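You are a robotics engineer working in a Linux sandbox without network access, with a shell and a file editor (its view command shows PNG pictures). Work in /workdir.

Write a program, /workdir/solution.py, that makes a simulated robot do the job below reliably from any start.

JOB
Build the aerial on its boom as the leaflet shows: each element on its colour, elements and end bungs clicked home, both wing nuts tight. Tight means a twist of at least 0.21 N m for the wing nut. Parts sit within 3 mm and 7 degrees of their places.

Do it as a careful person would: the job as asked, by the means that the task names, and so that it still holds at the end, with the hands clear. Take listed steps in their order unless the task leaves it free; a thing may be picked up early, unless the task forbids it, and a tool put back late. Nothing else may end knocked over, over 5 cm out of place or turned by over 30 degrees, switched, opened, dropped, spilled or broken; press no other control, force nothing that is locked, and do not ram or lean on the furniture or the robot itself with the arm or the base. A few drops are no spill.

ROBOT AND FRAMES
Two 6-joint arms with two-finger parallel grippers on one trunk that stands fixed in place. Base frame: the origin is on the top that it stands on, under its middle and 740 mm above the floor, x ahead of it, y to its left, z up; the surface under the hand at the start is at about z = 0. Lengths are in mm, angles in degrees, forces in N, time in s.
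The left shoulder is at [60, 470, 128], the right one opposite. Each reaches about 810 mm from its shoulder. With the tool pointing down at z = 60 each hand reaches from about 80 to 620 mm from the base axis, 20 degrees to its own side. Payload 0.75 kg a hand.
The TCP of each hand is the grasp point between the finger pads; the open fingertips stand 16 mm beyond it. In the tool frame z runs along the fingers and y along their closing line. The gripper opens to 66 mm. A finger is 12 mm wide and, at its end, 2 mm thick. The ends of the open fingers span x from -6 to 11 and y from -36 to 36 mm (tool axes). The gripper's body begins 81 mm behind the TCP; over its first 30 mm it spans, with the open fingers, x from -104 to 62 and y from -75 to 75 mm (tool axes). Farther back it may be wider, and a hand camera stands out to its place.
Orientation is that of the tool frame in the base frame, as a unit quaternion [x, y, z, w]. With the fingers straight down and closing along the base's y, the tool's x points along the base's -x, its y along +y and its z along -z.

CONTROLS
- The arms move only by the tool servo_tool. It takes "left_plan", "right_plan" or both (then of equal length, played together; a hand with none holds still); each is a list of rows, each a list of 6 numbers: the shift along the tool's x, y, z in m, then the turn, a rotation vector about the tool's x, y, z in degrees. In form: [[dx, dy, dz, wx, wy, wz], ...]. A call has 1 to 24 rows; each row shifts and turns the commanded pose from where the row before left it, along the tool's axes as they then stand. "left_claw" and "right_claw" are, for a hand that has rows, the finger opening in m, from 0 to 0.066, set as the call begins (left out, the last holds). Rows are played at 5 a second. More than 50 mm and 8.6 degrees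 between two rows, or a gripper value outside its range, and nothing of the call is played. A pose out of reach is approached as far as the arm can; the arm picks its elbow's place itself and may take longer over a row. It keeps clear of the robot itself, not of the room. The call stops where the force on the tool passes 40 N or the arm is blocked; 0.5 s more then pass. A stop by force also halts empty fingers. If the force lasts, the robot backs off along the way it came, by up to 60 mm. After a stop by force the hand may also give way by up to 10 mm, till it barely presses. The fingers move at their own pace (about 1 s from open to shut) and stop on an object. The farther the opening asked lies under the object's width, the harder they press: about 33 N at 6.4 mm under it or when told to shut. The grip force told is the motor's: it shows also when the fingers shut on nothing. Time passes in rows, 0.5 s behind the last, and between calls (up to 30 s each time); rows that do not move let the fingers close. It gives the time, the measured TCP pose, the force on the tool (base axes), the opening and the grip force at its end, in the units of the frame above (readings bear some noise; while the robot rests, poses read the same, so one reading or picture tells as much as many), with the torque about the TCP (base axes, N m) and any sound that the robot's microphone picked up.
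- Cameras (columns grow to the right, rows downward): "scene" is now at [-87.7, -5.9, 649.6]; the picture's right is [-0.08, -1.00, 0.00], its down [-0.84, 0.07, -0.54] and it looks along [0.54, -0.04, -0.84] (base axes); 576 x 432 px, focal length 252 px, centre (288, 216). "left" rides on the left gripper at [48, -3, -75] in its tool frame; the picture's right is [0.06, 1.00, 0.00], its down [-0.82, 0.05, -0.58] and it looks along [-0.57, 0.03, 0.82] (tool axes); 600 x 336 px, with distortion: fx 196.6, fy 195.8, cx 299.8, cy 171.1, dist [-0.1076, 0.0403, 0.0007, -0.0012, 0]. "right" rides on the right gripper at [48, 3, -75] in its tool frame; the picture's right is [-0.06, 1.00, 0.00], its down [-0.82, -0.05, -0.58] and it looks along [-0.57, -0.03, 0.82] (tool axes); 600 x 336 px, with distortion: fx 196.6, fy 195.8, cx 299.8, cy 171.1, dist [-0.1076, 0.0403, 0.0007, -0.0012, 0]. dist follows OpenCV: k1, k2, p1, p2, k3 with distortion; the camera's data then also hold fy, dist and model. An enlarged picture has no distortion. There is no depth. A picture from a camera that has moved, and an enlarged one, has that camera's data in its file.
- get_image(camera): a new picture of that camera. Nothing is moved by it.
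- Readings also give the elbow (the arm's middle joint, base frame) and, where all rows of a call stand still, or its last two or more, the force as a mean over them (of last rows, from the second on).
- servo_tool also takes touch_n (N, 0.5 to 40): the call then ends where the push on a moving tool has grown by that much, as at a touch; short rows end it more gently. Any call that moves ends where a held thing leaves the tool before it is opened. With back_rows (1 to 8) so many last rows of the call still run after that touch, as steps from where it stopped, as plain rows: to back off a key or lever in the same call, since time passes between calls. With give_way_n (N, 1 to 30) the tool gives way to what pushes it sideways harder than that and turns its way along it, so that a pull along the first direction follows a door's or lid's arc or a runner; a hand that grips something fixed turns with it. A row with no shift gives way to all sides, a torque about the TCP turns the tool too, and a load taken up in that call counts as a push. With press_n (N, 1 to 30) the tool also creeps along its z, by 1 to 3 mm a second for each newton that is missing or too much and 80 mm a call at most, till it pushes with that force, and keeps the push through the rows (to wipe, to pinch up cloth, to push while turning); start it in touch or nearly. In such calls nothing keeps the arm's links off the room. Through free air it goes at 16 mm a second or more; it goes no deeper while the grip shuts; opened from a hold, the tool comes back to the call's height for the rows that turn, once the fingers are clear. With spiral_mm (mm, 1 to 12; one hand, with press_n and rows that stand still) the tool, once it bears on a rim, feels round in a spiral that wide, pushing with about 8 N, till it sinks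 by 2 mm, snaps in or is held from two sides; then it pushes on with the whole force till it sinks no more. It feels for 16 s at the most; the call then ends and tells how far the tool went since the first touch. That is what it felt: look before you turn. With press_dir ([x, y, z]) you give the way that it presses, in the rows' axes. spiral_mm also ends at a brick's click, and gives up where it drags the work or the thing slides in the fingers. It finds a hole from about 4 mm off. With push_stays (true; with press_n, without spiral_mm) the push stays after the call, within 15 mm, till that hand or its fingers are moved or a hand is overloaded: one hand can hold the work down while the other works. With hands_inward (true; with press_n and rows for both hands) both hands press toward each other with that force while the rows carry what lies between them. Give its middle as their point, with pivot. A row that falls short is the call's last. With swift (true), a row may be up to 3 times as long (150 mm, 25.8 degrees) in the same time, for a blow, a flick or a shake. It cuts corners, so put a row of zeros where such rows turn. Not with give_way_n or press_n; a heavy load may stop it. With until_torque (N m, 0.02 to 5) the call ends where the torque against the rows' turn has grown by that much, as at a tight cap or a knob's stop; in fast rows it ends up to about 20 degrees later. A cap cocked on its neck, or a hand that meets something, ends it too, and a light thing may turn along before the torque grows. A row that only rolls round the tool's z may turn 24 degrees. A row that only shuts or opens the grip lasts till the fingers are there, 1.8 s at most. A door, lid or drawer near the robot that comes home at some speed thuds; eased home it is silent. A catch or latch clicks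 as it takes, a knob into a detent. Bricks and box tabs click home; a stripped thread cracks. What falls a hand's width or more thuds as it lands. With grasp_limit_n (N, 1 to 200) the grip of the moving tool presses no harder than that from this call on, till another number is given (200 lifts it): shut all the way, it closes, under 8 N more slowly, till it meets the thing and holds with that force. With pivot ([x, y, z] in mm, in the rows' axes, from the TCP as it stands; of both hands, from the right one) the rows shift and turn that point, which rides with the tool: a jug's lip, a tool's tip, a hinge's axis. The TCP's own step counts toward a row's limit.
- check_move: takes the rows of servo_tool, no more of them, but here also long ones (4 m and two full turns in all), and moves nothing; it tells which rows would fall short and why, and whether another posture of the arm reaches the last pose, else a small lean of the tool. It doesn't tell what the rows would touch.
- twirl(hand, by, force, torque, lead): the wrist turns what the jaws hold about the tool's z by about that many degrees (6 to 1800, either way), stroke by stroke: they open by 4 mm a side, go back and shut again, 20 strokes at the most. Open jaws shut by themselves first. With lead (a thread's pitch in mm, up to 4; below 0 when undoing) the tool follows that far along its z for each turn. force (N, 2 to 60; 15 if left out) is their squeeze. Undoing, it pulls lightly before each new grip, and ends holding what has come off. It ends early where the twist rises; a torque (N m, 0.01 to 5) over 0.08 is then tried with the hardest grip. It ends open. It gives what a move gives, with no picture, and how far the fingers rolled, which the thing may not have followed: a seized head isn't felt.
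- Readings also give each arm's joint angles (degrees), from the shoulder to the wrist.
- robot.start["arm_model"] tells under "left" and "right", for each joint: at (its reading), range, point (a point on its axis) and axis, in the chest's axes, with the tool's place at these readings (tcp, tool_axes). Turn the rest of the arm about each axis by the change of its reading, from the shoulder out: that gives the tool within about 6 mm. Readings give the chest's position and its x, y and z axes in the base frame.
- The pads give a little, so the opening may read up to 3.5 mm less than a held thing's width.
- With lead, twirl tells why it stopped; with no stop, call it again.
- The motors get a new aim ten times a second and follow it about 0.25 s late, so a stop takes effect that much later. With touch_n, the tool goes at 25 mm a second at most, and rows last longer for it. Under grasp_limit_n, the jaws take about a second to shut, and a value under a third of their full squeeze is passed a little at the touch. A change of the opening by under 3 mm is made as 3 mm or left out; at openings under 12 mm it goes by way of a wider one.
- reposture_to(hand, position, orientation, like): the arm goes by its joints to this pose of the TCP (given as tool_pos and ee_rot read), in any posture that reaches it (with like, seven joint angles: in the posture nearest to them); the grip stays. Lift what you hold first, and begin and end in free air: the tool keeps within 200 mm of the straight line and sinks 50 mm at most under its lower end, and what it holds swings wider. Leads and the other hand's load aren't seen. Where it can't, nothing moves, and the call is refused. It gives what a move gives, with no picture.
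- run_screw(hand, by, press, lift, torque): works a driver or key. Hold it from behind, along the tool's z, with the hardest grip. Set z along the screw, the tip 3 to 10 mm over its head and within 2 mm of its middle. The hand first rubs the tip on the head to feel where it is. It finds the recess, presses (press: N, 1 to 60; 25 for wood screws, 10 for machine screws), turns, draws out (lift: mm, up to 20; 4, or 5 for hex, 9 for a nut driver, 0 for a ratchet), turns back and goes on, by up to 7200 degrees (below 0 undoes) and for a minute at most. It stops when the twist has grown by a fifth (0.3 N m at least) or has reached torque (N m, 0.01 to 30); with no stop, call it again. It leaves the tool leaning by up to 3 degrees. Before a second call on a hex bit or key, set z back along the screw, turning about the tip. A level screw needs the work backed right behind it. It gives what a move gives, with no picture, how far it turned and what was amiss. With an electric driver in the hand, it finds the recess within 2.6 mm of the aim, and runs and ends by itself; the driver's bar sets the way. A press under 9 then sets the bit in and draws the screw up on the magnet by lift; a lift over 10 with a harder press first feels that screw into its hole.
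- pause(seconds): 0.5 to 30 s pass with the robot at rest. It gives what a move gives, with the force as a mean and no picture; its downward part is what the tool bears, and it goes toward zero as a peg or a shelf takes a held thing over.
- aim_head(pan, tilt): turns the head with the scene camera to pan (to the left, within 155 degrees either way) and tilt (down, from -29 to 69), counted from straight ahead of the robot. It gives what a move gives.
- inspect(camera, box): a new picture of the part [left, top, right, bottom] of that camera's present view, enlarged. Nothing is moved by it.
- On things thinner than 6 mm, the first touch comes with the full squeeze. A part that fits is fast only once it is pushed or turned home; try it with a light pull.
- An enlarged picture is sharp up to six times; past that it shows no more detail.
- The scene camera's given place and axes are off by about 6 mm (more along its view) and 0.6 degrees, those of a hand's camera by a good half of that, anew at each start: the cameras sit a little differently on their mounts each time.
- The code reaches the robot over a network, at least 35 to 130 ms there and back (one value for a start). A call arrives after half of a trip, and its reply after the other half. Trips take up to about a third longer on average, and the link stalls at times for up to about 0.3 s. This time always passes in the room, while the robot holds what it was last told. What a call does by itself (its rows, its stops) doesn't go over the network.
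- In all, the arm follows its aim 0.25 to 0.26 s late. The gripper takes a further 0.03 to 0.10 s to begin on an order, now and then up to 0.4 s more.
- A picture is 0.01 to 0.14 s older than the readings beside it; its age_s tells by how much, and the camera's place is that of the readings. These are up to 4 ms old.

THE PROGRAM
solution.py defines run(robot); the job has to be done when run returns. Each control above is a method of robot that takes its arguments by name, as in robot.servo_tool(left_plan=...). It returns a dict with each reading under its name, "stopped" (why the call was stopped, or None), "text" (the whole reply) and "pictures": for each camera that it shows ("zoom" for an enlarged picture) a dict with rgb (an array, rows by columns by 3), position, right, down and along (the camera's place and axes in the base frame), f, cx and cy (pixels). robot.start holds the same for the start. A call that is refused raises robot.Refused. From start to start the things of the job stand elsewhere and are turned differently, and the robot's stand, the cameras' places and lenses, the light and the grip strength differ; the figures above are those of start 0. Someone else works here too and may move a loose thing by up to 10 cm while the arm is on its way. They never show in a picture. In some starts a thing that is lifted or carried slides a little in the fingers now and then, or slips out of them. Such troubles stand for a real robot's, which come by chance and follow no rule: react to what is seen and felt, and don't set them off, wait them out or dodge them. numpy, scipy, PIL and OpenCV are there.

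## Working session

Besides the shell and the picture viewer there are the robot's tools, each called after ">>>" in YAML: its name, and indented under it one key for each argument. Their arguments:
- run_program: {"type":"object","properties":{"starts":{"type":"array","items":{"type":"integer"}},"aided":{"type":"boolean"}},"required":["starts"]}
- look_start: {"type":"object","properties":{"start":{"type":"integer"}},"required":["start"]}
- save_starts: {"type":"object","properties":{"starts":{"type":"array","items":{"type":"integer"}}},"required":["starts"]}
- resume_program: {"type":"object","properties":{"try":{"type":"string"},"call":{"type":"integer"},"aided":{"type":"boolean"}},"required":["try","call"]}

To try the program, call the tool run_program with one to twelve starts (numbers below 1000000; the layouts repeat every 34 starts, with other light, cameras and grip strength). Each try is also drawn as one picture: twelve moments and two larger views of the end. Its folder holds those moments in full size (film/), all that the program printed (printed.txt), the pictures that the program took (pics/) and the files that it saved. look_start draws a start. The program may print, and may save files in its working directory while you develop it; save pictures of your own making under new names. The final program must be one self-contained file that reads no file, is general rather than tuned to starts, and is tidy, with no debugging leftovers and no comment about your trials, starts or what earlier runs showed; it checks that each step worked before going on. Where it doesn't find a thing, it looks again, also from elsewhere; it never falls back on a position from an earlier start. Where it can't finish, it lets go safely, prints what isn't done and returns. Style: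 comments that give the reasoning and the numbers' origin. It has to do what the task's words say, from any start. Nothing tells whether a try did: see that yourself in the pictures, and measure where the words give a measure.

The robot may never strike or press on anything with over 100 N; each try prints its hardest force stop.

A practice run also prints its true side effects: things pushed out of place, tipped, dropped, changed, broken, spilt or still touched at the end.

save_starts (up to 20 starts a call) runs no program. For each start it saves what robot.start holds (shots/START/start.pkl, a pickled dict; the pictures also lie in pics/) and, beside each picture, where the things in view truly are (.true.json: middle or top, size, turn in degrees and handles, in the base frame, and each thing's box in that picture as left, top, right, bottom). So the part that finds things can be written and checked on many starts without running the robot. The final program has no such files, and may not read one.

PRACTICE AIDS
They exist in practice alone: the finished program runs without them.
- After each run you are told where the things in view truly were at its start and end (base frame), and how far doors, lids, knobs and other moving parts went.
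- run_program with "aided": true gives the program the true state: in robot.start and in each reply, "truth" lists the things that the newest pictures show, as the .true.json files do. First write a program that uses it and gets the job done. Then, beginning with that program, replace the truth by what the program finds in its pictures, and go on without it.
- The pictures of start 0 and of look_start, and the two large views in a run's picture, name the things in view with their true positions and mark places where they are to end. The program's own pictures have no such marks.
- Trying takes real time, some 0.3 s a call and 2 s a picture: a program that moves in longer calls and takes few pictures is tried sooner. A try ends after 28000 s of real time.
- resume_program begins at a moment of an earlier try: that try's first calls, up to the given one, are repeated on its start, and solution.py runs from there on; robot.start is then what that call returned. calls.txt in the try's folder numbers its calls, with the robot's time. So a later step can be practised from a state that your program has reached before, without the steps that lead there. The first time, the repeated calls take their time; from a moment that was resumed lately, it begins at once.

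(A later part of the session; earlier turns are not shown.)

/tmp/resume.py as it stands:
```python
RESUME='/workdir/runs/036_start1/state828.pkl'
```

```bash
cd /workdir; cut -c1-200 runs/038_start1/printed.txt | head -150
```

```text
STATE 829 wall 4 cpu 3 sim 1430
MOVE 837 block left 0 mount [501. 191.   8.] mount
[v1]  spot block 0.9 [ 0.27  0.42 -0.28  0.02  0.    0.16]
[v2]  spot block 0.86 [-0.08  0.28  0.08  0.24 -0.06 -0.06]
  closed 24.8 26 [ 0.48 -0.33  0.84 -0.05 -0.18  0.04]
  grip block 0.9 0.9 [-0.43  0.07  0.24  0.01 -0.51 -0.29] [-0.5   0.07  0.3   0.06 -0.73 -0.29] 24.8
[v3]  grip block 0.88 0.88 [-0.08 -0.04  0.04  0.12 -0.62  0.03] [-0.01 -0.02 -0.02  0.12 -0.42  0.03] 24.8
[v4]  aerial 0.59 [-0.08 -0.24  0.28] [0.05 0.46 0.39]
[v5]  boom 0.49 [ 0.37 -0.15  0.34] [-0.09  0.51  0.49]
  peck [0. 0.] [-0.25 -0.72 32.54 -0.43 -0.08  0.1 ] past entry 1.5 [ 1.4 -2.   0.4]
   push [-0.39  0.89 28.06 -0.09  0.04  0.09] [-1.43  0.94 -1.44]
  grip block 0.89 0.89 [ 0.05 -0.05  0.02 -0.01  0.21 -0.03] [ 0.1  -0.04 -0.01 -0.    0.41 -0.01] 24.8
[v6]  down [ 0.23  0.48 16.67 -0.21 -0.18  0.04] [ 1.1 -1.3  0. ]
  down [-0.27  0.47  2.19  0.01 -0.06 -0.  ] [-1.4  1.8 -2.4]
  push [-0.18  0.27 -0.61  0.24  0.29 -0.  ] [-2.38  3.21  3.53]
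  aerial 0.64 [-0.79 -0.48 -0.05] [-0.18  0.19  0.11]
[v7]  boom 0.72 [-0.1  -0.53 -0.27] [-0.3   0.36  0.12]
[v8]  seat block 0.9 [-0.72 -0.39 -0.52 -0.46  0.48  0.23]
STATE 871 wall 55 cpu 9 sim 1496
MOVE 879 cover left 0 mount [229. 160.  12.] mount
[v9]  spot cover 0.93 [-0.26 -0.1   0.2  -0.05  0.12 -0.04]
[v10]  spot cover 0.94 [ 0.08  0.11 -0.14 -0.11 -0.01  0.  ]
  closed 39.8 41 [-0.36  0.26  0.32  0.12  0.1   0.16]
  grip cover 0.9 0.9 [-0.83  0.01  0.07  0.01 -0.39 -0.01] [-0.84  0.01  0.07 -0.01 -0.5   0.01] 39.8
[v11]  grip cover 0.83 0.83 [ 0.1   0.06 -0.04 -0.19  1.41 -0.03] [ 0.1   0.06 -0.04 -0.19  1.41 -0.03] 39.8
[v12]  aerial 0.62 [-0.74 -0.28  0.29] [-0.17 -0.01  0.06]
[v13]  boom 0.56 [-0.31 -0.18  0.26] [-0.25  0.04  0.07]
  peck [0. 0.] [ 0.84 -1.5  10.85 -0.34 -0.26 -0.08] past entry 4.1 [ 1.3 -1.4  1.2]
  grip cover 0.87 0.87 [-0.09  0.01 -0.   -0.06 -2.03  0.09] [-0.08  0.01 -0.01 -0.06 -2.03  0.08] 39.8
[v14]  down [-0.74  0.3   0.57 -0.   -0.02 -0.01] [ 1.7 -1.7  1.3]
  push [-0.74  0.2   0.28 -0.   -0.13 -0.01] [-0.09  0.49  7.48]
  aerial 0.65 [-0.28 -0.37  0.46] [-0.2   0.51  0.07]
[v15]  boom 0.74 [ 0.36 -0.47  0.22] [-0.25  0.63  0.08]
[v16]  seat cover 0.89 [-0.71 -0.58  0.56 -0.1   0.08 -0.04]
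STATE 913 wall 113 cpu 15 sim 1566
MOVE 921 reflector left 0 mount [374. 295.  42.] mount
[v17]  spot reflector 0.74 [ 0.71  2.   -1.13  0.15  0.25 -0.19]
[v18]  spot reflector 0.78 [-0.02  0.13  0.04  0.04  0.2   0.04]
  closed 9.0 10 [ 0.17  0.22  1.28 -0.3  -0.22 -0.38]
  grip reflector 0.7 0.69 [ 0.78  0.38  1.22 -0.23  0.56 -0.3 ] [ 0.9   0.42  1.17 -0.25  0.55 -0.3 ] 9.0
[v19]  grip reflector 0.67 0.66 [-0.02  0.12  0.31 -0.1   0.22  0.02] [-0.01  0.13  0.23 -0.1   0.16  0.03] 9.0
[v20]  aerial 0.71 [-2.25 -0.08 -0.14] [-0.01  0.04  0.  ]
[v21]  boom 0.68 [-2.29 -0.08 -0.2 ] [-0.04  0.07 -0.04]
  peck [0. 0.] [ 0.18 -0.47  6.68 -0.04  0.18  0.24] past entry 8.3 [-0.9  1.6 -2. ]
  grip reflector 0.65 0.65 [ 0.03  0.04  0.31 -0.04  0.14  0.06] [ 0.04  0.06  0.26 -0.04  0.11  0.05] 9.0
[v22]  down [ 0.05 -0.49  1.31 -0.05 -0.16 -0.01] [ 2.  -1.2 -0.2]
  push [-0.98  0.31 -1.1  -0.05  0.07 -0.02] [ 1.03 -2.05  4.81]
  aerial 0.57 [-0.33 -0.22 -0.18] [-0.21  0.18  0.09]
[v23]  boom 0.78 [-0.06 -0.29 -0.22] [-0.2   0.21  0.04]
[v24]  seat reflector 0.69 [-0.16 -0.14 -1.69  0.48 -0.14 -0.24]
STATE 951 wall 169 cpu 24 sim 1631
MOVE 959 first nut right 12 move [ 465. -344.    7.] [ 470. -311.]
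[v25]  spot first nut 0.68 [-1.93  1.41  1.9   2.53  2.56 -0.16]
[v26]  spot first nut 0.7 [ 0.03 -0.22  0.24 -1.95 -1.99 -0.82]
  closed 6.9 8.2 [ 0.74  0.62 -0.19  0.18 -0.1  -0.01]
  grip first nut 0.64 0.66 [ 1.15 -0.27 -0.14 -0.25  0.05 -0.68] [ 1.12 -0.28 -0.04 -0.26 -0.01 -0.66] 6.9
[v27]  grip first nut 0.63 0.65 [0.02 0.1  0.   0.68 0.28 0.28] [0.02 0.09 0.   0.69 0.25 0.21] 6.9
[v28][v29]  spot first nut 0.58 [ 1.79 -0.73  1.49 -0.21 16.21 -3.03]
STATE 977 wall 203 cpu 29 sim 1679
MOVE 984 first nut right 28 move [ 471. -321.    8.] [140. -80.]
[v30]  spot first nut 0.66 [ 0.74 -1.28  0.01  0.14  1.01 -0.1 ]
[v31]  spot first nut 0.77 [-0.38  0.04  0.18 -0.31 -0.18 -0.06]
  closed 7.1 8.2 [ 0.8   0.11  0.13  0.08 -0.13 -0.08]
  grip first nut 0.74 0.73 [-0.02  0.03 -0.3   0.33 -0.22  0.44] [-0.02  0.03 -0.3   0.32 -0.23  0.44] 7.1
[v32]  grip first nut 0.71 0.74 [-0.21  0.07  0.32  0.03 -0.9  -0.03] [-0.35  0.06  0.37  0.45 -2.4   0.03] 7.1
[v33][v34]  spot first nut 0.62 [-0.25  0.14  1.39  0.45  0.2   1.02]
STATE 1003 wall 234 cpu 32 sim 1726
MOVE 1011 first nut left 0 mount [140. -80.  10.] mount
[v35]  spot first nut 0.65 [ 0.33  0.5   1.26 -0.11  0.24 -0.02]
[v36]  spot first nut 0.71 [ 0.2   0.06  0.62 -0.27 -0.17  0.13]
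  closed 12.4 13.6 [-0.01 -0.42  0.42 -0.03 -0.02  0.03]
  grip first nut 0.7 0.71 [-0.08  0.    0.44  0.04 -0.02  0.04] [ 0.4   0.08  0.08 -0.3   1.77 -0.03] 12.4
[v37]  grip first nut 0.67 0.66 [0.   0.   0.   0.04 0.22 0.08] [ 0.01  0.01 -0.    0.03  0.3   0.12] 12.4
[v38]  aerial 0.62 [ 1.11 -1.79  1.16] [ 0.   -0.84 -0.06]
[v39]  boom 0.66 [ 1.21 -1.65  1.09] [-0.03 -0.89 -0.06]
  peck [0. 0.] [-0.72 -0.56  2.53 -0.09  0.11  0.04] past entry 5.5 [ 0.   0.4 -1.4]
  grip first nut 0.73 0.73 [-0.1   0.06  0.22 -0.32 -0.01 -0.09] [ 0.55  0.03 -0.23 -0.25  2.62 -0.12] 12.4
[v40]  push [-0.04 -0.15  1.23 -0.15 -0.04 -0.01] [ 0.84 -1.32  8.49]
  aerial 0.63 [-0.54 -1.56  1.16] [-0.07  0.26  0.3 ]
[v41]  boom 0.75 [-0.5  -1.24  1.06] [-0.02  0.16  0.11]
[v42]  seat first nut 0.75 [ 0.49 -0.15  1.18  0.06 -0.09  0.02]
  fork left 0 0
[v43]  nut 0.59 [-69.95  -0.94  76.55] yaw 46
  stroke -87 147.0 False [-1.51 -1.78 -6.71  0.25  0.21 -0.5 ]
[v44]  nut 0.77 [-68.82   0.5   76.74] yaw -157
  stroke -65 160.0 False [-0.53 -0.69  0.68 -0.24 -0.05 -0.1 ]
[v45]  nut 0.76 [-69.79   0.37  76.68] yaw -168
  stroke -53 160.0 False [-0.63 -0.57 -4.44  0.15  0.08 -0.17]
[v46]  nut 0.79 [-69.99   0.37  76.31] yaw -168
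  stroke -53 160.0 False [-0.73 -1.62 -5.88  0.24  0.41 -0.1 ]
[v47]  nut 0.76 [-69.     0.45  75.93] yaw -168
  stroke -54 160.0 False [-0.92 -1.31 -5.8   0.21  0.3  -0.15]
[v48]  nut 0.76 [-69.21   0.47  75.83] yaw -168
  stroke -53 160.0 False [-1.45 -0.81 -6.78  0.29  0.16 -0.27]
[v49]  nut 0.76 [-69.56   0.46  75.16] yaw -169
  stroke -53 159.0 False [-1.25 -0.55 -6.13  0.21  0.3  -0.13]
[v50]  nut 0.77 [-69.56   0.17  74.67] yaw 10
  stroke -52 160.0 False [-0.88 -1.54 -5.54  0.18  0.19 -0.21]
[v51]  nut 0.79 [-69.03   0.26  74.51] yaw 12
  stroke -54 160.0 False [-1.37 -0.66 -0.01 -0.4   0.24  0.01]
[v52]  nut 0.77 [-69.24   0.54  73.99] yaw 12
  stroke -53 160.0 False [ 0.07 -0.87 -0.17 -0.27 -0.16 -0.09]
[v53]  nut 0.75 [-69.15   1.27  73.69] yaw 13
  stroke -55 160.0 False [-1.46 -0.72 -4.65  0.32  0.27 -0.18]
[v54]  nut 0.74 [-69.76   0.98  73.36] yaw 11
  stroke -53 160.0 False [-1.07 -1.58 -3.33 -0.07  0.14 -0.13]
[v55]  nut 0.75 [-69.43   0.59  73.11] yaw 22
  stroke -64 -27.0 True [ 0.2   0.21 -1.14  0.08  0.04 -0.07]
   twist -23.0 0.22 12.2 [-0.83 -0.54 -0.64] [-0.77 -0.38 -1.04  0.03  0.21 -0.13]
   twist -17.0 0.33 12.4 [-0.36 -2.16  5.45] [-0.77  0.02 -1.14  0.05  0.17 -0.17]
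   twist -12.0 0.33 12.4 [-1.34 -0.98 -0.02] [-0.54  0.4  -1.04  0.06  0.11 -0.18]
   twist -6.0 0.41 12.4 [-2.16 -0.27 -3.46] [-0.47  0.14  0.86  0.11  0.16 -0.22]
   twist -1.0 0.42 12.4 [-2.66 -0.6  -0.46] [-0.21 -0.15 -0.73  0.06  0.01 -0.31]
   twist 5.0 0.51 12.7 [-4.56  2.11 -3.1 ] [-0.12 -0.05 -0.84 -0.05  0.01 -0.29]
   twist 10.0 0.5 12.7 [-4.95  2.03 -4.37] [-0.02 -0.09 -0.64  0.05  0.16 -0.28]
[v56]  nut 0.65 [-69.47  -0.4   72.42] yaw 151
STATE 1235 wall 712 cpu 47 sim 2227
MOVE 1243 second nut right 29 move [ 372. -381.    7.] [230. -80.]
[v57]  spot second nut 0.75 [ 0.25 -0.29  1.63 -0.19  0.28  0.88]
[v58]  spot second nut 0.78 [-0.09  0.07  0.21 -0.04  0.03 -0.19]
  closed 7.1 8.2 [-0.53  0.29 -0.86  0.06  0.25  0.  ]
  grip second nut 0.77 0.77 [-0.3   0.04  0.16  0.22  0.16 -0.24] [-0.32  0.04  0.16 -0.02  0.11 -0.09] 7.1
[v59]  grip second nut 0.81 0.8 [ 0.09 -0.12  0.03  0.41  0.41  0.08] [ 0.1  -0.12  0.02  0.49  0.44  0.04] 7.1
[v60][v61]  spot second nut 0.64 [ 0.69 -0.59  2.16  0.21  0.17  0.22]
STATE 1261 wall 749 cpu 49 sim 2272
MOVE 1269 second nut left 0 mount [231. -81.  11.] mount
[v62]  spot second nut 0.63 [ 0.88 -0.97  0.45 -0.05  0.24 -0.51]
[v63]  spot second nut 0.68 [ 0.42  0.07  0.07 -0.22 -0.13  0.  ]
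  closed 12.4 13.6 [-0.77  0.47  0.35  0.3   0.26  0.1 ]
  grip second nut 0.72 0.72 [ 0.91  0.06  0.31 -0.28 -0.01 -0.02] [ 0.91  0.06  0.33 -0.29 -0.02 -0.02] 12.4
[v64]  grip second nut 0.66 0.68 [-0.21 -0.14  0.39  0.41  0.02  0.29] [-0.28 -0.11  0.48  0.25 -0.16  0.19] 12.4
[v65]  aerial 0.86 [-0.55  0.23 -1.13] [ 0.04  0.05 -0.11]
[v66]  boom 0.45 [-0.34  0.54 -1.13] [ 0.04  0.05 -0.1 ]
  peck [0. 0.] [ 0.17 -1.03  2.72 -0.34 -0.16  0.06] past entry 5.3 [0.4 0.8 2.2]
  grip second nut 0.66 0.65 [ 0.11  0.12 -0.23 -0.43 -0.43 -0.35] [-0.27  0.13  0.07 -0.4  -1.53 -0.34] 12.4
[v67]  push [ 0.07 -1.04  2.53 -0.34 -0.33  0.06] [ 0.92 -1.34 12.32]
  aerial 0.72 [ 0.37  0.53 -0.1 ] [-0.43 -0.09 -0.03]
[v68]  boom 0.95 [ 0.37  0.54 -0.13] [-0.45 -0.09 -0.02]
[v69]  seat second nut 0.72 [ 0.78  0.02  2.48 -0.2   0.24  0.36]
  fork left 12 0
[v70]  nut 0.80 [-183.72    0.     53.78] yaw -89
  stroke -113 122.0 False [-0.31 -2.43  0.05 -0.21 -0.43 -0.32]
[v71]  nut 0.74 [-183.06    1.04   53.68] yaw 71
  stroke -93 142.0 False [-1.8  -1.46  0.58 -0.2   0.05  0.08]
[v72]  nut 0.73 [-184.55    1.65   53.35] yaw -128
  stroke -73 160.0 False [-1.76 -1.72 -0.35 -0.24  0.14  0.54]
[v73]  nut 0.79 [-183.12    1.75   53.16] yaw 30
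  stroke -51 161.0 False [-1.8  -1.67 -0.29 -0.43  0.62  0.9 ]
[v74]  nut 0.76 [-183.29    1.57   52.93] yaw -149
  stroke -52 161.0 False [-1.89 -1.66  1.15 -0.48  0.1   0.71]
```

View /workdir/runs/038_start1/film.png

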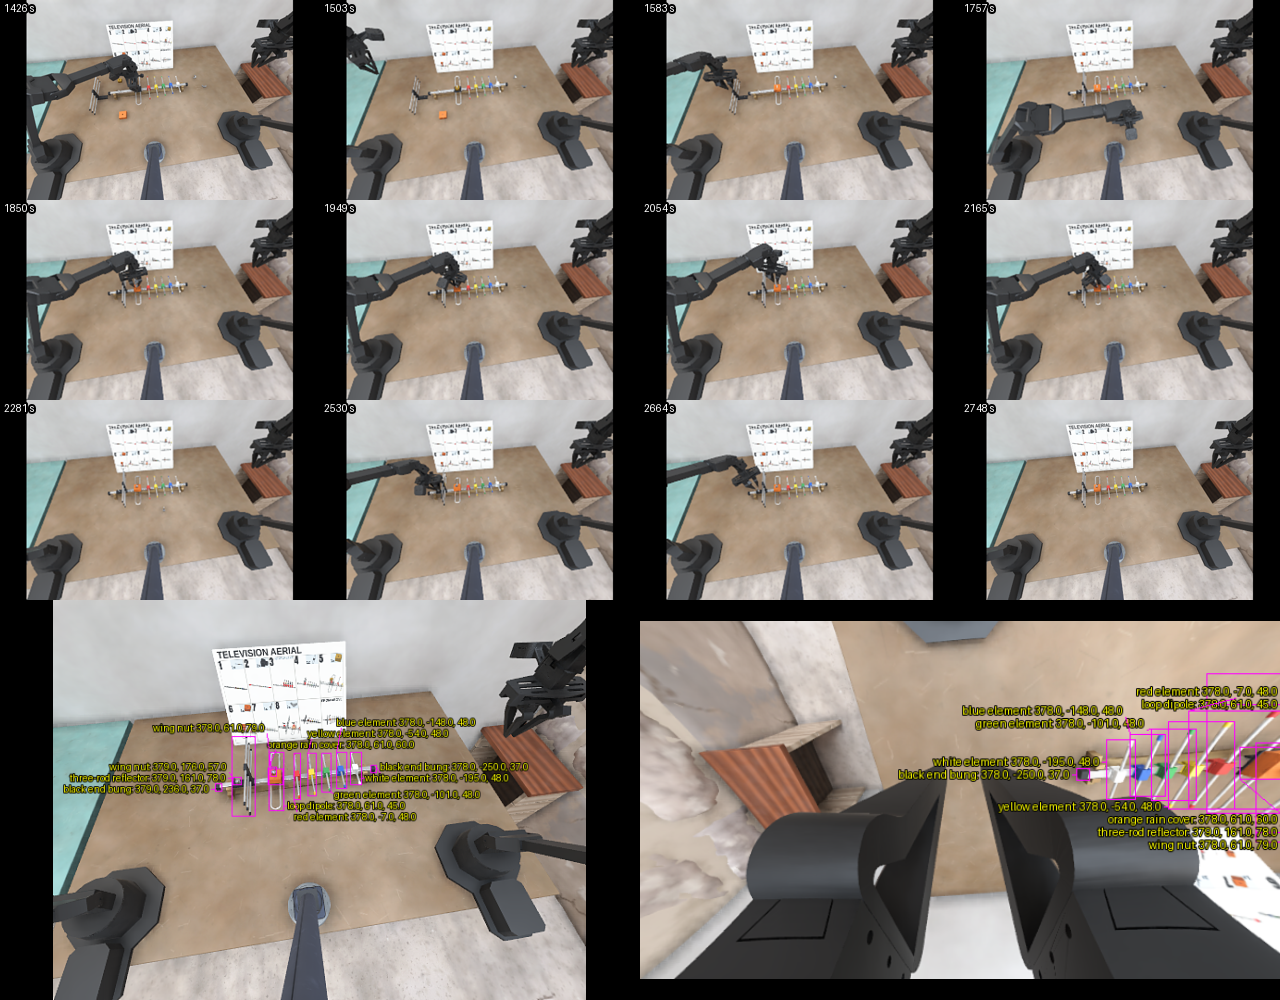

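```bash
cd /workdir && ls && wc -l src/*.py && cat tools/build.sh tools/x.sh tools/r.sh tools/sv.sh tools/pl.sh
```

```text
__pycache__
exp
pics
runs
shots
solution.py
src
start0
tools
     9 src/00_head.py
    54 src/10_frames.py
   119 src/20_shape.py
   252 src/30_parts.py
   229 src/40_view.py
   252 src/50_arm.py
   212 src/60_plan.py
   205 src/65_survey.py
   271 src/70_bench.py
   255 src/80_fit.py
   117 src/85_nuts.py
   264 src/90_job.py
  2239 total
#!/bin/bash
# build.sh [extra files...]: concatenates src (and the extra files) into solution.py
cd /workdir && cat src/*.py "$@" > solution.py && python3 -m py_compile solution.py && wc -l solution.py
#!/bin/bash
/workdir/tools/build.sh exp/dbg.py exp/state.py "$@"
#!/bin/bash
# r.sh runs/NNN_startK/stateN.pkl : debug build that resumes
echo "RESUME='/workdir/$1'" > /tmp/resume.py; shift; /workdir/tools/x.sh /tmp/resume.py "$@"
#!/bin/bash
cd /workdir; export OMP_NUM_THREADS=1 OPENBLAS_NUM_THREADS=1
(python3 exp/s1.py 0 1 2 3 4 5 6 7 8 9 > /tmp/o1.txt 2>&1 &  python3 exp/s1.py 10 11 12 13 14 15 16 17 18 19 > /tmp/o2.txt 2>&1; wait); cat /tmp/o1.txt /tmp/o2.txt
#!/bin/bash
cd /workdir; export OMP_NUM_THREADS=1 OPENBLAS_NUM_THREADS=1
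(python3 exp/p2.py 0 1 2 3 4 5 6 7 8 9 > /tmp/o1.txt 2>&1 &  python3 exp/p2.py 10 11 12 13 14 15 16 17 18 19 > /tmp/o2.txt 2>&1; wait); cat /tmp/o1.txt /tmp/o2.txt
```

```bash
cd /workdir && cat src/00_head.py src/10_frames.py src/20_shape.py src/30_parts.py
```

```text
import collections
import functools
import itertools

import cv2
import numpy as np
from scipy.spatial import ConvexHull, cKDTree
from scipy.spatial.transform import Rotation


# ---------------------------------------------------------------------------------------------
# Frames: 4 x 4 matrices, in mm and degrees
# ---------------------------------------------------------------------------------------------

def shift(x=0.0, y=0.0, z=0.0):
    frame = np.eye(4)
    frame[:3, 3] = x, y, z
    return frame


def turn(x=0.0, y=0.0, z=0.0):
    """The frame turned by the rotation vector (x, y, z)."""
    frame = np.eye(4)
    frame[:3, :3] = cv2.Rodrigues(np.radians([x, y, z], dtype=float))[0]
    return frame


def inv(frame):
    back = np.eye(4)
    back[:3, :3] = frame[:3, :3].T
    back[:3, 3] = -frame[:3, :3].T @ frame[:3, 3]
    return back


def carry(frame, points):
    return np.asarray(points, float) @ frame[:3, :3].T + frame[:3, 3]


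def gap(frame, goal):
    """Shift and rotation vector, in base axes, that take one frame to another."""
    rotation = Rotation.from_matrix(goal[:3, :3] @ frame[:3, :3].T)
    return np.r_[goal[:3, 3] - frame[:3, 3], rotation.as_rotvec(degrees=True)]


def nudge(frame, step):
    """The frame moved by a gap: turned about its own origin, then shifted."""
    moved = turn(*step[3:]) @ frame
    moved[:3, 3] = frame[:3, 3] + step[:3]
    return moved


def apart(frame, goal):
    """Distance and angle between two frames."""
    step = gap(frame, goal)
    return np.linalg.norm(step[:3]), np.linalg.norm(step[3:])


def raised(frame, height):
    return shift(z=height) @ frame


DOWN = turn(y=180)                  # fingers straight down, closing along the base's y


# ---------------------------------------------------------------------------------------------
# Shapes: unions of convex solids, for drawing edges and for finding collisions
# ---------------------------------------------------------------------------------------------

def box(xs, ys, zs, rounding=0.0):
    """Corners of a box, each side given as (from, to) or as a width about zero."""
    spans = [np.sort(s) if np.ndim(s) else np.array([-s / 2, s / 2]) for s in (xs, ys, zs)]
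    corners = np.array(list(itertools.product(*spans)), float)
    if not rounding:
        return corners
    fan = np.array([d for d in itertools.product(range(3), repeat=3) if max(d) == 2], float)
    fan = fan[(fan == 0).any(1)]
    fan = np.unique(fan / np.linalg.norm(fan, axis=1)[:, None], axis=0)
    out = np.sign(corners - corners.mean(0))
    return np.vstack([c + rounding * s * (fan - 1) for c, s in zip(corners, out)])


def ring(centre, axis, radius, count=16):
    axis = np.asarray(axis, float) / np.linalg.norm(axis)
    u = np.cross(axis, np.eye(3)[np.argmin(abs(axis))])
    u /= np.linalg.norm(u)
    angle = np.linspace(0, 2 * np.pi, count, endpoint=False)[:, None]
    return np.asarray(centre) + radius * (np.cos(angle) * u + np.sin(angle) * np.cross(axis, u))


def rod(start, end, radius, count=16):
    axis = np.subtract(end, start)
    return np.vstack([ring(start, axis, radius, count), ring(end, axis, radius, count)])


def plate(outline, axis, span):
    """An outline in the two other axes, drawn out along `axis`."""
    return np.vstack([np.insert(np.array(outline, float), axis, s, axis=1) for s in span])


class Shape:
    """Solids are (corner points, paint); marks are closed outlines drawn on a face."""

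    def __init__(self, solids, marks=()):
        self.solids = [np.asarray(points, float) for points, _ in solids]
        self.paints, self.marks = [paint for _, paint in solids], marks
        ends, normals, planes, glossy, first = [], [], [], [], 0
        for points, paint in zip(self.solids, self.paints):
            hull = ConvexHull(points)
            planes.append(np.unique(hull.equations.round(5), axis=0))
            for face, (corners, others) in enumerate(zip(hull.simplices, hull.neighbors)):
                for k, other in enumerate(others):
                    pair = hull.equations[[face, other], :3]
                    if face < other and pair[0] @ pair[1] < 0.9999:
                        ends.append(first + np.delete(corners, k))
                        normals.append(pair)
                        glossy.append(paint == "rod")
            first += len(points)
        self.solid_edges = len(ends)
        for outline, normal in marks:
            count = len(outline)
            ends += [first + np.array([k, (k + 1) % count]) for k in range(count)]
            normals += [[normal, normal]] * count
            first += count
        self.corners = np.vstack(self.solids + [outline for outline, _ in marks])
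        self.ends, self.normals = np.array(ends), np.array(normals, float)
        # Facets that meet at under 32 degrees stand for a curved face and show no edge.
        self.sharp = (self.normals[:, 0] * self.normals[:, 1]).sum(1) < 0.85
        self.sharp[self.solid_edges:] = True
        self.glossy = np.r_[glossy, np.zeros(len(ends) - len(glossy), bool)]
        self.planes = np.vstack(planes)
        self.starts = np.cumsum([0] + [len(p) for p in planes[:-1]])
        self.low, self.high = self.corners.min(0), self.corners.max(0)
        self.middle = (self.low + self.high) / 2
        self.radius = np.linalg.norm(self.high - self.middle)

    def hides(self, points, eye, margin=-0.15):
        """Which points (own frame) lie behind the shape, grown by `margin`, seen from `eye`."""
        here = points @ self.planes[:, :3].T + self.planes[:, 3] - margin
        there = self.planes[:, :3] @ eye + self.planes[:, 3] - margin
        with np.errstate(divide="ignore", invalid="ignore"):
            crossing = here / (here - there)
        enter = np.where(here > 0, np.where(there > 0, 2.0, crossing), 0.0)
        leave = np.where((here <= 0) & (there > 0), crossing, 1.0)
        return (np.maximum.reduceat(enter, self.starts, 1)
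                < np.minimum.reduceat(leave, self.starts, 1)).any(1)

    def distance(self, points):
        """A lower bound of each point's distance from the shape; below zero inside."""
        above = points @ self.planes[:, :3].T + self.planes[:, 3]
        return np.maximum.reduceat(above, self.starts, 1).min(1)

    def cloud(self, spacing):
        """Points over the whole surface, about `spacing` apart."""
        points = []
        for solid in self.solids:
            for a, b, c in solid[ConvexHull(solid).simplices]:
                count = int(np.linalg.norm([b - a, c - b, a - c], axis=1).max() / spacing) + 2
                u, v = np.array(np.triu_indices(count + 1))[..., None] / count
                points.append(a + v * (b - a) + u * (c - b))
        points = np.vstack(points)
        return points[np.unique((points / spacing).round(), axis=0, return_index=True)[1]]

    def edge_points(self, eye, spacing):
        """Points along the outlines and creases that face `eye`: (edge number, share of it)."""
        a, b = self.corners[self.ends].transpose(1, 0, 2)
        facing = np.einsum("ijk,ik->ij", self.normals, eye - a) > 0
        shown = np.flatnonzero((facing[:, 0] != facing[:, 1]) | (facing[:, 0] & self.sharp))
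        sight = (a[shown] + b[shown]) / 2 - eye
        length = np.linalg.norm(np.cross(b[shown] - a[shown], sight), axis=1)
        reach = np.r_[0, np.cumsum(length / np.linalg.norm(sight, axis=1))]
        along = np.arange(spacing / 2, reach[-1], spacing)
        k = np.searchsorted(reach, along) - 1
        return shown[k], (along - reach[k]) / (reach[k + 1] - reach[k])


def joined(pieces):
    """One shape out of several, each given with its pose."""
    return Shape([(carry(pose, solid), paint) for shape, pose in pieces
                  for solid, paint in zip(shape.solids, shape.paints)],
                 [(carry(pose, outline), pose[:3, :3] @ normal) for shape, pose in pieces
                  for outline, normal in shape.marks])



# ---------------------------------------------------------------------------------------------
# The parts, measured from close pictures. Each has its origin under its hole (or its middle),
# z up and x along the boom, as it sits when the aerial is built.
# ---------------------------------------------------------------------------------------------

SIDES = (1, -1)
UP = (0, 0, 1)
ELEMENT_LENGTHS = {"red": 176, "yellow": 164, "green": 152, "blue": 140, "white": 128}

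# The boom's origin is on the table under its middle; x points to the white band.
BOOM_END, BOOM_TOP, BOOM_AXIS = 240.0, 45.0, 37.5
BANDS = {colour: -1.0 + 47.25 * k for k, colour in enumerate(ELEMENT_LENGTHS)}
LONG_STUD, SHORT_STUD = (-69.4, 83.0), (-183.2, 60.0)         # x, and the height of the tip


def element_shape(colour):
    half = ELEMENT_LENGTHS[colour] / 2
    solids = [(box(18, 22, (13.5, 24), 1.0), colour), (box(18, 22, (9, 13.5), 0.3), colour),
              (rod((0, 8 - half, 18.6), (0, half - 8, 18.6), 3), "rod")]
    for s in SIDES:
        leg = [(s * 11, 0), (s * 11, 9), (s * 8, 9), (s * 8, 2), (s * 9.5, 0)]
        solids += [(plate(leg, 0, (-9, 9)), colour),
                   (rod((0, s * (half - 8), 18.6), (0, s * half, 18.6), 3.2), colour)]
    return Shape(solids, [(ring((0, 0, 9), UP, 3.1), (0, 0, -1))])


def nut_shape():
    wing = np.array([(6, 2.45), (12, 5), (16.5, 13.1), (14.5, 18.1), (9.4, 17.6), (4.8, 9)])
    solids = [(rod((0, 0, 0), (0, 0, 9.1), 6.8, 24), "steel")]
    solids += [(plate(wing * (s, 1), 1, (-1.7, 1.7)), "steel") for s in SIDES]
    return Shape(solids, [(ring((0, 0, 0), UP, 3.9), (0, 0, -1)), (ring((0, 0, 9.1), UP, 2.9), UP)])


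def bung_shape():
    """Unlike the others, this has its origin under its head, with the spigot along z."""
    spigot = np.vstack([box(9.7, 9.7, (14, 22.2)), box(7.8, 7.8, (24.1, 24.2))[1::2]])
    return Shape([(box(17, 17, (0, 14), 1.5), "black"), (spigot, "black")])


def drilled_shape(width, height, paint):
    return Shape([(box(width, width, (0, height)), paint)], [(ring((0, 0, height), UP, 3.3), UP)])


def dipole_shape():
    solids = [(box(44, 44, (9, 13), 0.3), "black")]
    bend = np.radians(np.linspace(0, 180, 7))
    for s in SIDES:
        rib = [(s * 14, 13), (s * 16.6, 13), (s * 16.6, 18.1), (s * 14.8, 18.1)]
        solids += [(plate(rib, axis, (-12.1, 12.1)), "black") for axis in (0, 1)]
        solids += [(box(44, (s * 8.1, s * 11.1), (0, 9)), "black"),
                   (rod((s * 14.1, -97.5, 10), (s * 14.1, 97.5, 10), 3), "rod")]
        arc = np.c_[14.1 * np.cos(bend), s * (97.5 + 14.1 * np.sin(bend)), np.full(7, 10.0)]
        solids += [(rod(a, b, 3, 12), "rod") for a, b in zip(arc, arc[1:])]
    return Shape(solids, [(ring((0, 0, 13), UP, 3.4), UP)])


def reflector_shape():
    solids = [(box((-18, 50), 22, (9, 13.5)), "black"),
              (box((36.5, 46.5), 22, (13.5, 84), 1.0), "black")]
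    solids += [(box((-18, 50), (s * 8, s * 11), (0, 9)), "black") for s in SIDES]
    for z in (22, 50, 78):
        solids.append((rod((41.5, -118, z), (41.5, 118, z), 3), "rod"))
        solids += [(rod((41.5, s * 118, z), (41.5, s * 125, z), 3.2), "black") for s in SIDES]
    return Shape(solids, [(ring((0, 0, 13.5), UP, 3.3), UP)])


def boom_shape():
    solids = [(box(2 * BOOM_END, 15, (30, BOOM_TOP), 0.4), "steel")]
    solids += [(rod((x, 0, BOOM_TOP), (x, 0, tip), 2.3), "steel")
               for x, tip in (LONG_STUD, SHORT_STUD)]
    for colour, x in BANDS.items():
        peg = np.vstack([rod((x, 0, BOOM_TOP), (x, 0, 47), 2.1), ring((x, 0, 49), UP, 1.3)])
        solids += [(box((x - 11.7, x + 11.7), 15.2, (29.9, 45.1)), colour), (peg, "steel")]
    mouth = 5.4 * np.array([(-1, -1), (1, -1), (1, 1), (-1, 1)]) + (0, BOOM_AXIS)
    return Shape(solids, [(plate(mouth, 0, (s * BOOM_END,)), (s, 0, 0)) for s in SIDES])


def cradle_shape():
    solids = [(box(450, 23.5, (0, 9.5), 1.0), "wood")]
    for s in SIDES:
        solids.append((box((s * 208, s * 224), 60, (0, 30), 1.0), "wood"))
        solids += [(box((s * 208, s * 224), (k * 9, k * 18), (30, 42)), "wood") for k in SIDES]
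    return Shape(solids)


def finger_solids(opening):
    """In the tool's frame: wedges whose tips, 10 mm wide, stand 16.5 mm beyond the TCP."""
    def section(side, z, xs, ys):
        return [(x, side * (opening / 2 + y), z) for x in xs for y in ys]
    return [(section(s, 16.5, (-2.6, 7.3), (0.1, 2)) + section(s, -53.4, (-27, 21), (6.9, 33.8)),
             "black") for s in SIDES]


@functools.cache
def hand_shape(opening):
    """The whole gripper, for keeping clear. All but the fingers has 4 mm added, as a small error
    of tilt counts for more back there."""
    root = [(-34, -58), (-27, -42), (29, -42), (36, -58), (26, -81), (-26, -81)]
    housing = [(-36, -108), (-83, -84), (-104, -94), (-110, -122), (-72, -146), (-36, -139)]
    camera = [(34, -80), (55, -68), (69, -84), (55, -103), (34, -98)]
    body = [plate(root, 1, (s * (opening / 2 + 3), s * (opening / 2 + 36))) for s in SIDES]
    body += [box((-40, 37), 158, (-132, -77)), plate(housing, 1, (-28, 28)),
             plate(camera, 1, (-20, 20)), box((-44, 58), 90, (-240, -128))]
    return Shape(finger_solids(opening) + [(points, "black") for points in body])


def leaflet_shape():
    """A folded card that stands on the table, its front toward -x."""
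    return Shape([(plate([(-96, 0), (96, 0), (0, 265)], 1, (-210, 210)), "white")])


# A hold is the tool's pose in the part's frame, and the width that the fingers close on.
# `use` is "mount" for the hold that fits the part, "move" for one that turns it over or hands
# it on, "free" for one that only gets it out of a tight place, and "drag" for one that does so
# along the table, being unsafe for lifting.
Hold = collections.namedtuple("Hold", "tool width use")
FINGERTIPS = (2.3, 0, 16.5)         # the middle between their ends, in the tool's frame
X, Y, Z = np.eye(3)


def holds(tips, closing, approach, width, use="move", leans=()):
    """Both ways round of a hold whose fingertips end at `tips`. Leant about the closing line,
    it also reaches parts that lie far out or under something."""
    approach = approach / np.linalg.norm(approach)
    for across, lean in itertools.product((closing, -closing), (0, *leans)):
        tool = shift(*tips)
        tool[:3, :3] = np.column_stack([np.cross(across, approach), across, approach])
        tool = tool @ turn(*lean * Y * (across @ closing)) @ inv(shift(*FINGERTIPS))
        yield Hold(tool, width, "free" if lean and use != "drag" else use)


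class Kind:
    """What parts of one sort share. `folds` is how many turns about z look alike, and `rests`
    are the turns that put each stable face down."""

    def __init__(self, shape, folds=1, rests=((0, 0, 0),), hold_lists=(), spacing=3.0, roll=0.0):
        self.shape, self.cloud, self.roll = shape, shape.cloud(spacing), roll
        main = Shape([(shape.solids[0], "")])
        self.core = main.middle + 0.7 * (main.cloud(4.0) - main.middle)
        self.alike = [turn(z=360 * k / folds) for k in range(folds)]
        self.holds = list(itertools.chain(*hold_lists))
        self.rests = []
        for rest in (turn(*angles) @ shift(*-shape.middle) for angles in rests):
            self.rests.append(raised(rest, -carry(rest, shape.corners)[:, 2].min()))

    def nearest(self, pose, like):
        """Of the poses that look the same as this one, the nearest to `like`."""
        return min((pose @ way for way in self.alike), key=lambda other: apart(other, like)[1])

    def resting_spread(self, pose):
        """How far a part on the table may be from a rough pose; a round one can `roll` too."""
        axis = np.r_[0, 0, 0, pose[:3, 2]]
        return np.diag(np.square([6, 6, 2, 1.5, 1.5, 6])) + self.roll ** 2 * np.outer(axis, axis)


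# A part is turned over by a slanted hold: taken with the hand leaning 45 degrees one way, it is
# put down with the hand leaning 45 degrees the other. Fingertips end 2 mm or more off the table.
LEANS = (18, -18, 32, -32)


def element_kind(colour):
    hold_lists = [holds((0, 0, 12), X, -Z, 18, "mount", LEANS),
                  holds((2.5, 0, 2), Y, -X - Z, 22), holds((-5, 0, 5.5), Y, -X, 22, leans=LEANS),
                  holds((-2, 0, 8), Y, Z - X, 22)]
    for along in (34, -34, 52, -52):
        hold_lists += [holds((-6, along, 18.6), Z, -X, 6, "free", (20, -20)),
                       holds((0, along, 11), X, -Z, 6, "free")]
    return Kind(element_shape(colour), 2, [(0, 0, 0), (0, -90, 0), (180, 0, 0)], hold_lists)


def nut_kind():
    """Pinched from tip to tip a wing nut rocks and shoots out. So it is mounted by its boss, and
    turned over by one wing, whose edges are parallel, 8.2 mm apart and 29 degrees off its axis."""
    hold_lists = [holds((0, 0, 2.5), Y, -Z, 13.6, "mount", LEANS)]
    up = turn(x=119.5)[2, :3]           # when it has tipped over on to the ends of its wings
    for side in SIDES:
        across, _, along = turn(y=29 * side)[:3, :3].T
        middle, level = 3.95 * side * across, across - (across @ up) * up
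        hold_lists += [holds(middle + 14.5 * along - 1.5 * Y, across, -Y - 1.15 * along, 8.2),
                       holds(middle + 16.5 * along - 3.5 * Y, across, -Y, 8.2, leans=LEANS),
                       holds(middle + 14.5 * along - 3 * up, level / np.linalg.norm(level), -up,
                             8.2, "free", (18, -18))]
    hold_lists.append(holds((0, -3.5, 10.5), X, -Y, 33, "drag", (20, -20, 35, -35, 48, -48)))
    return Kind(nut_shape(), 2, [(0, 0, 0), (90, 0, 0), (119.5, 0, 0)], hold_lists, roll=12)


def bung_kind():
    return Kind(bung_shape(), 4, [(0, 0, 0), (90, 0, 0)],
                [holds((0, -5, 7), X, -Y, 17, "mount", LEANS), holds((0, -2, 5.5), X, -Y - Z, 17),
                 holds((0, 0, 3.5), X, -Z, 17, leans=LEANS)])


def drilled_kind(width, height, paint):
    """These lie on a side only after a fall."""
    return Kind(drilled_shape(width, height, paint), 4, [(0, 0, 0), (90, 0, 0)],
                [holds((0, 0, 6), X, -Z, width, "mount", LEANS),
                 holds((0, 0, height / 3), X, -Y - Z, width),
                 holds((0, 0, height / 2), X, -Y, width, leans=LEANS)])


def dipole_kind():
    return Kind(dipole_shape(), 2, hold_lists=[holds((0, 0, 4), Y, -Z, 44, "mount", (18, -18)),
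                                               holds((0, 0, 5), X, -Z, 44, "free", LEANS)])


def reflector_kind():
    return Kind(reflector_shape(), hold_lists=[holds((41.5, 0, 62), X, -Z, 10, "mount", LEANS)])


# Where a part belongs: the poses in the boom's frame that will do, the height of the tip of the
# peg or stud that it goes over, and the height in the part at which the hole for that begins.
Home = collections.namedtuple("Home", "seats tip roof", defaults=(None, None))


class Thing:
    def __init__(self, name, kind, home=None):
        self.name, self.kind, self.shape, self.home = name, kind, kind.shape, home
        self.pose = None                # in the base frame; None while it is not found
        self.seat = None                # its pose in the boom's frame, once it is mounted
        self.mirages = []               # places where it seemed to be, but a hand didn't see it

    @property
    def middle(self):
        return carry(self.pose, self.shape.middle)


def all_things():
    """The parts in the leaflet's order, then what stays where it is."""
    def part(name, kind, seat, *peg):
        return Thing(name, kind, Home([seat @ way for way in kind.alike], *peg))

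    def on_stud(name, kind, stud, z, roof):
        return part(name, kind, shift(stud[0], 0, z), stud[1], roof)

    bung, nut = bung_kind(), nut_kind()
    things = [part(name, bung, shift(side * (BOOM_END + 14), 0, BOOM_AXIS) @ turn(y=-90 * side))
              for name, side in zip(("first bung", "second bung"), SIDES)]
    things += [part(colour + " element", element_kind(colour), shift(x, 0, 36), 49, 9)
               for colour, x in BANDS.items()]
    things += [on_stud("dipole", dipole_kind(), LONG_STUD, 36, 9),
               on_stud("block", drilled_kind(26, 16.7, "brass"), LONG_STUD, 49, 0),
               on_stud("cover", drilled_kind(41, 21.8, "orange"), LONG_STUD, 49, 19),
               on_stud("reflector", reflector_kind(), SHORT_STUD, 36, 9)]
    # A nut slides 8 mm down its stud before the thread takes; its wings may stand any way.
    things += [Thing(name, nut, Home([shift(x, 0, tip - 8) @ turn(z=yaw)
                                      for yaw in range(0, 360, 45)], tip, 0))
               for name, (x, tip) in (("first nut", LONG_STUD), ("second nut", SHORT_STUD))]
    things += [Thing("boom", Kind(boom_shape())), Thing("cradle", Kind(cradle_shape())),
               Thing("leaflet", Kind(leaflet_shape(), spacing=8.0))]
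    return {thing.name: thing for thing in things}
```

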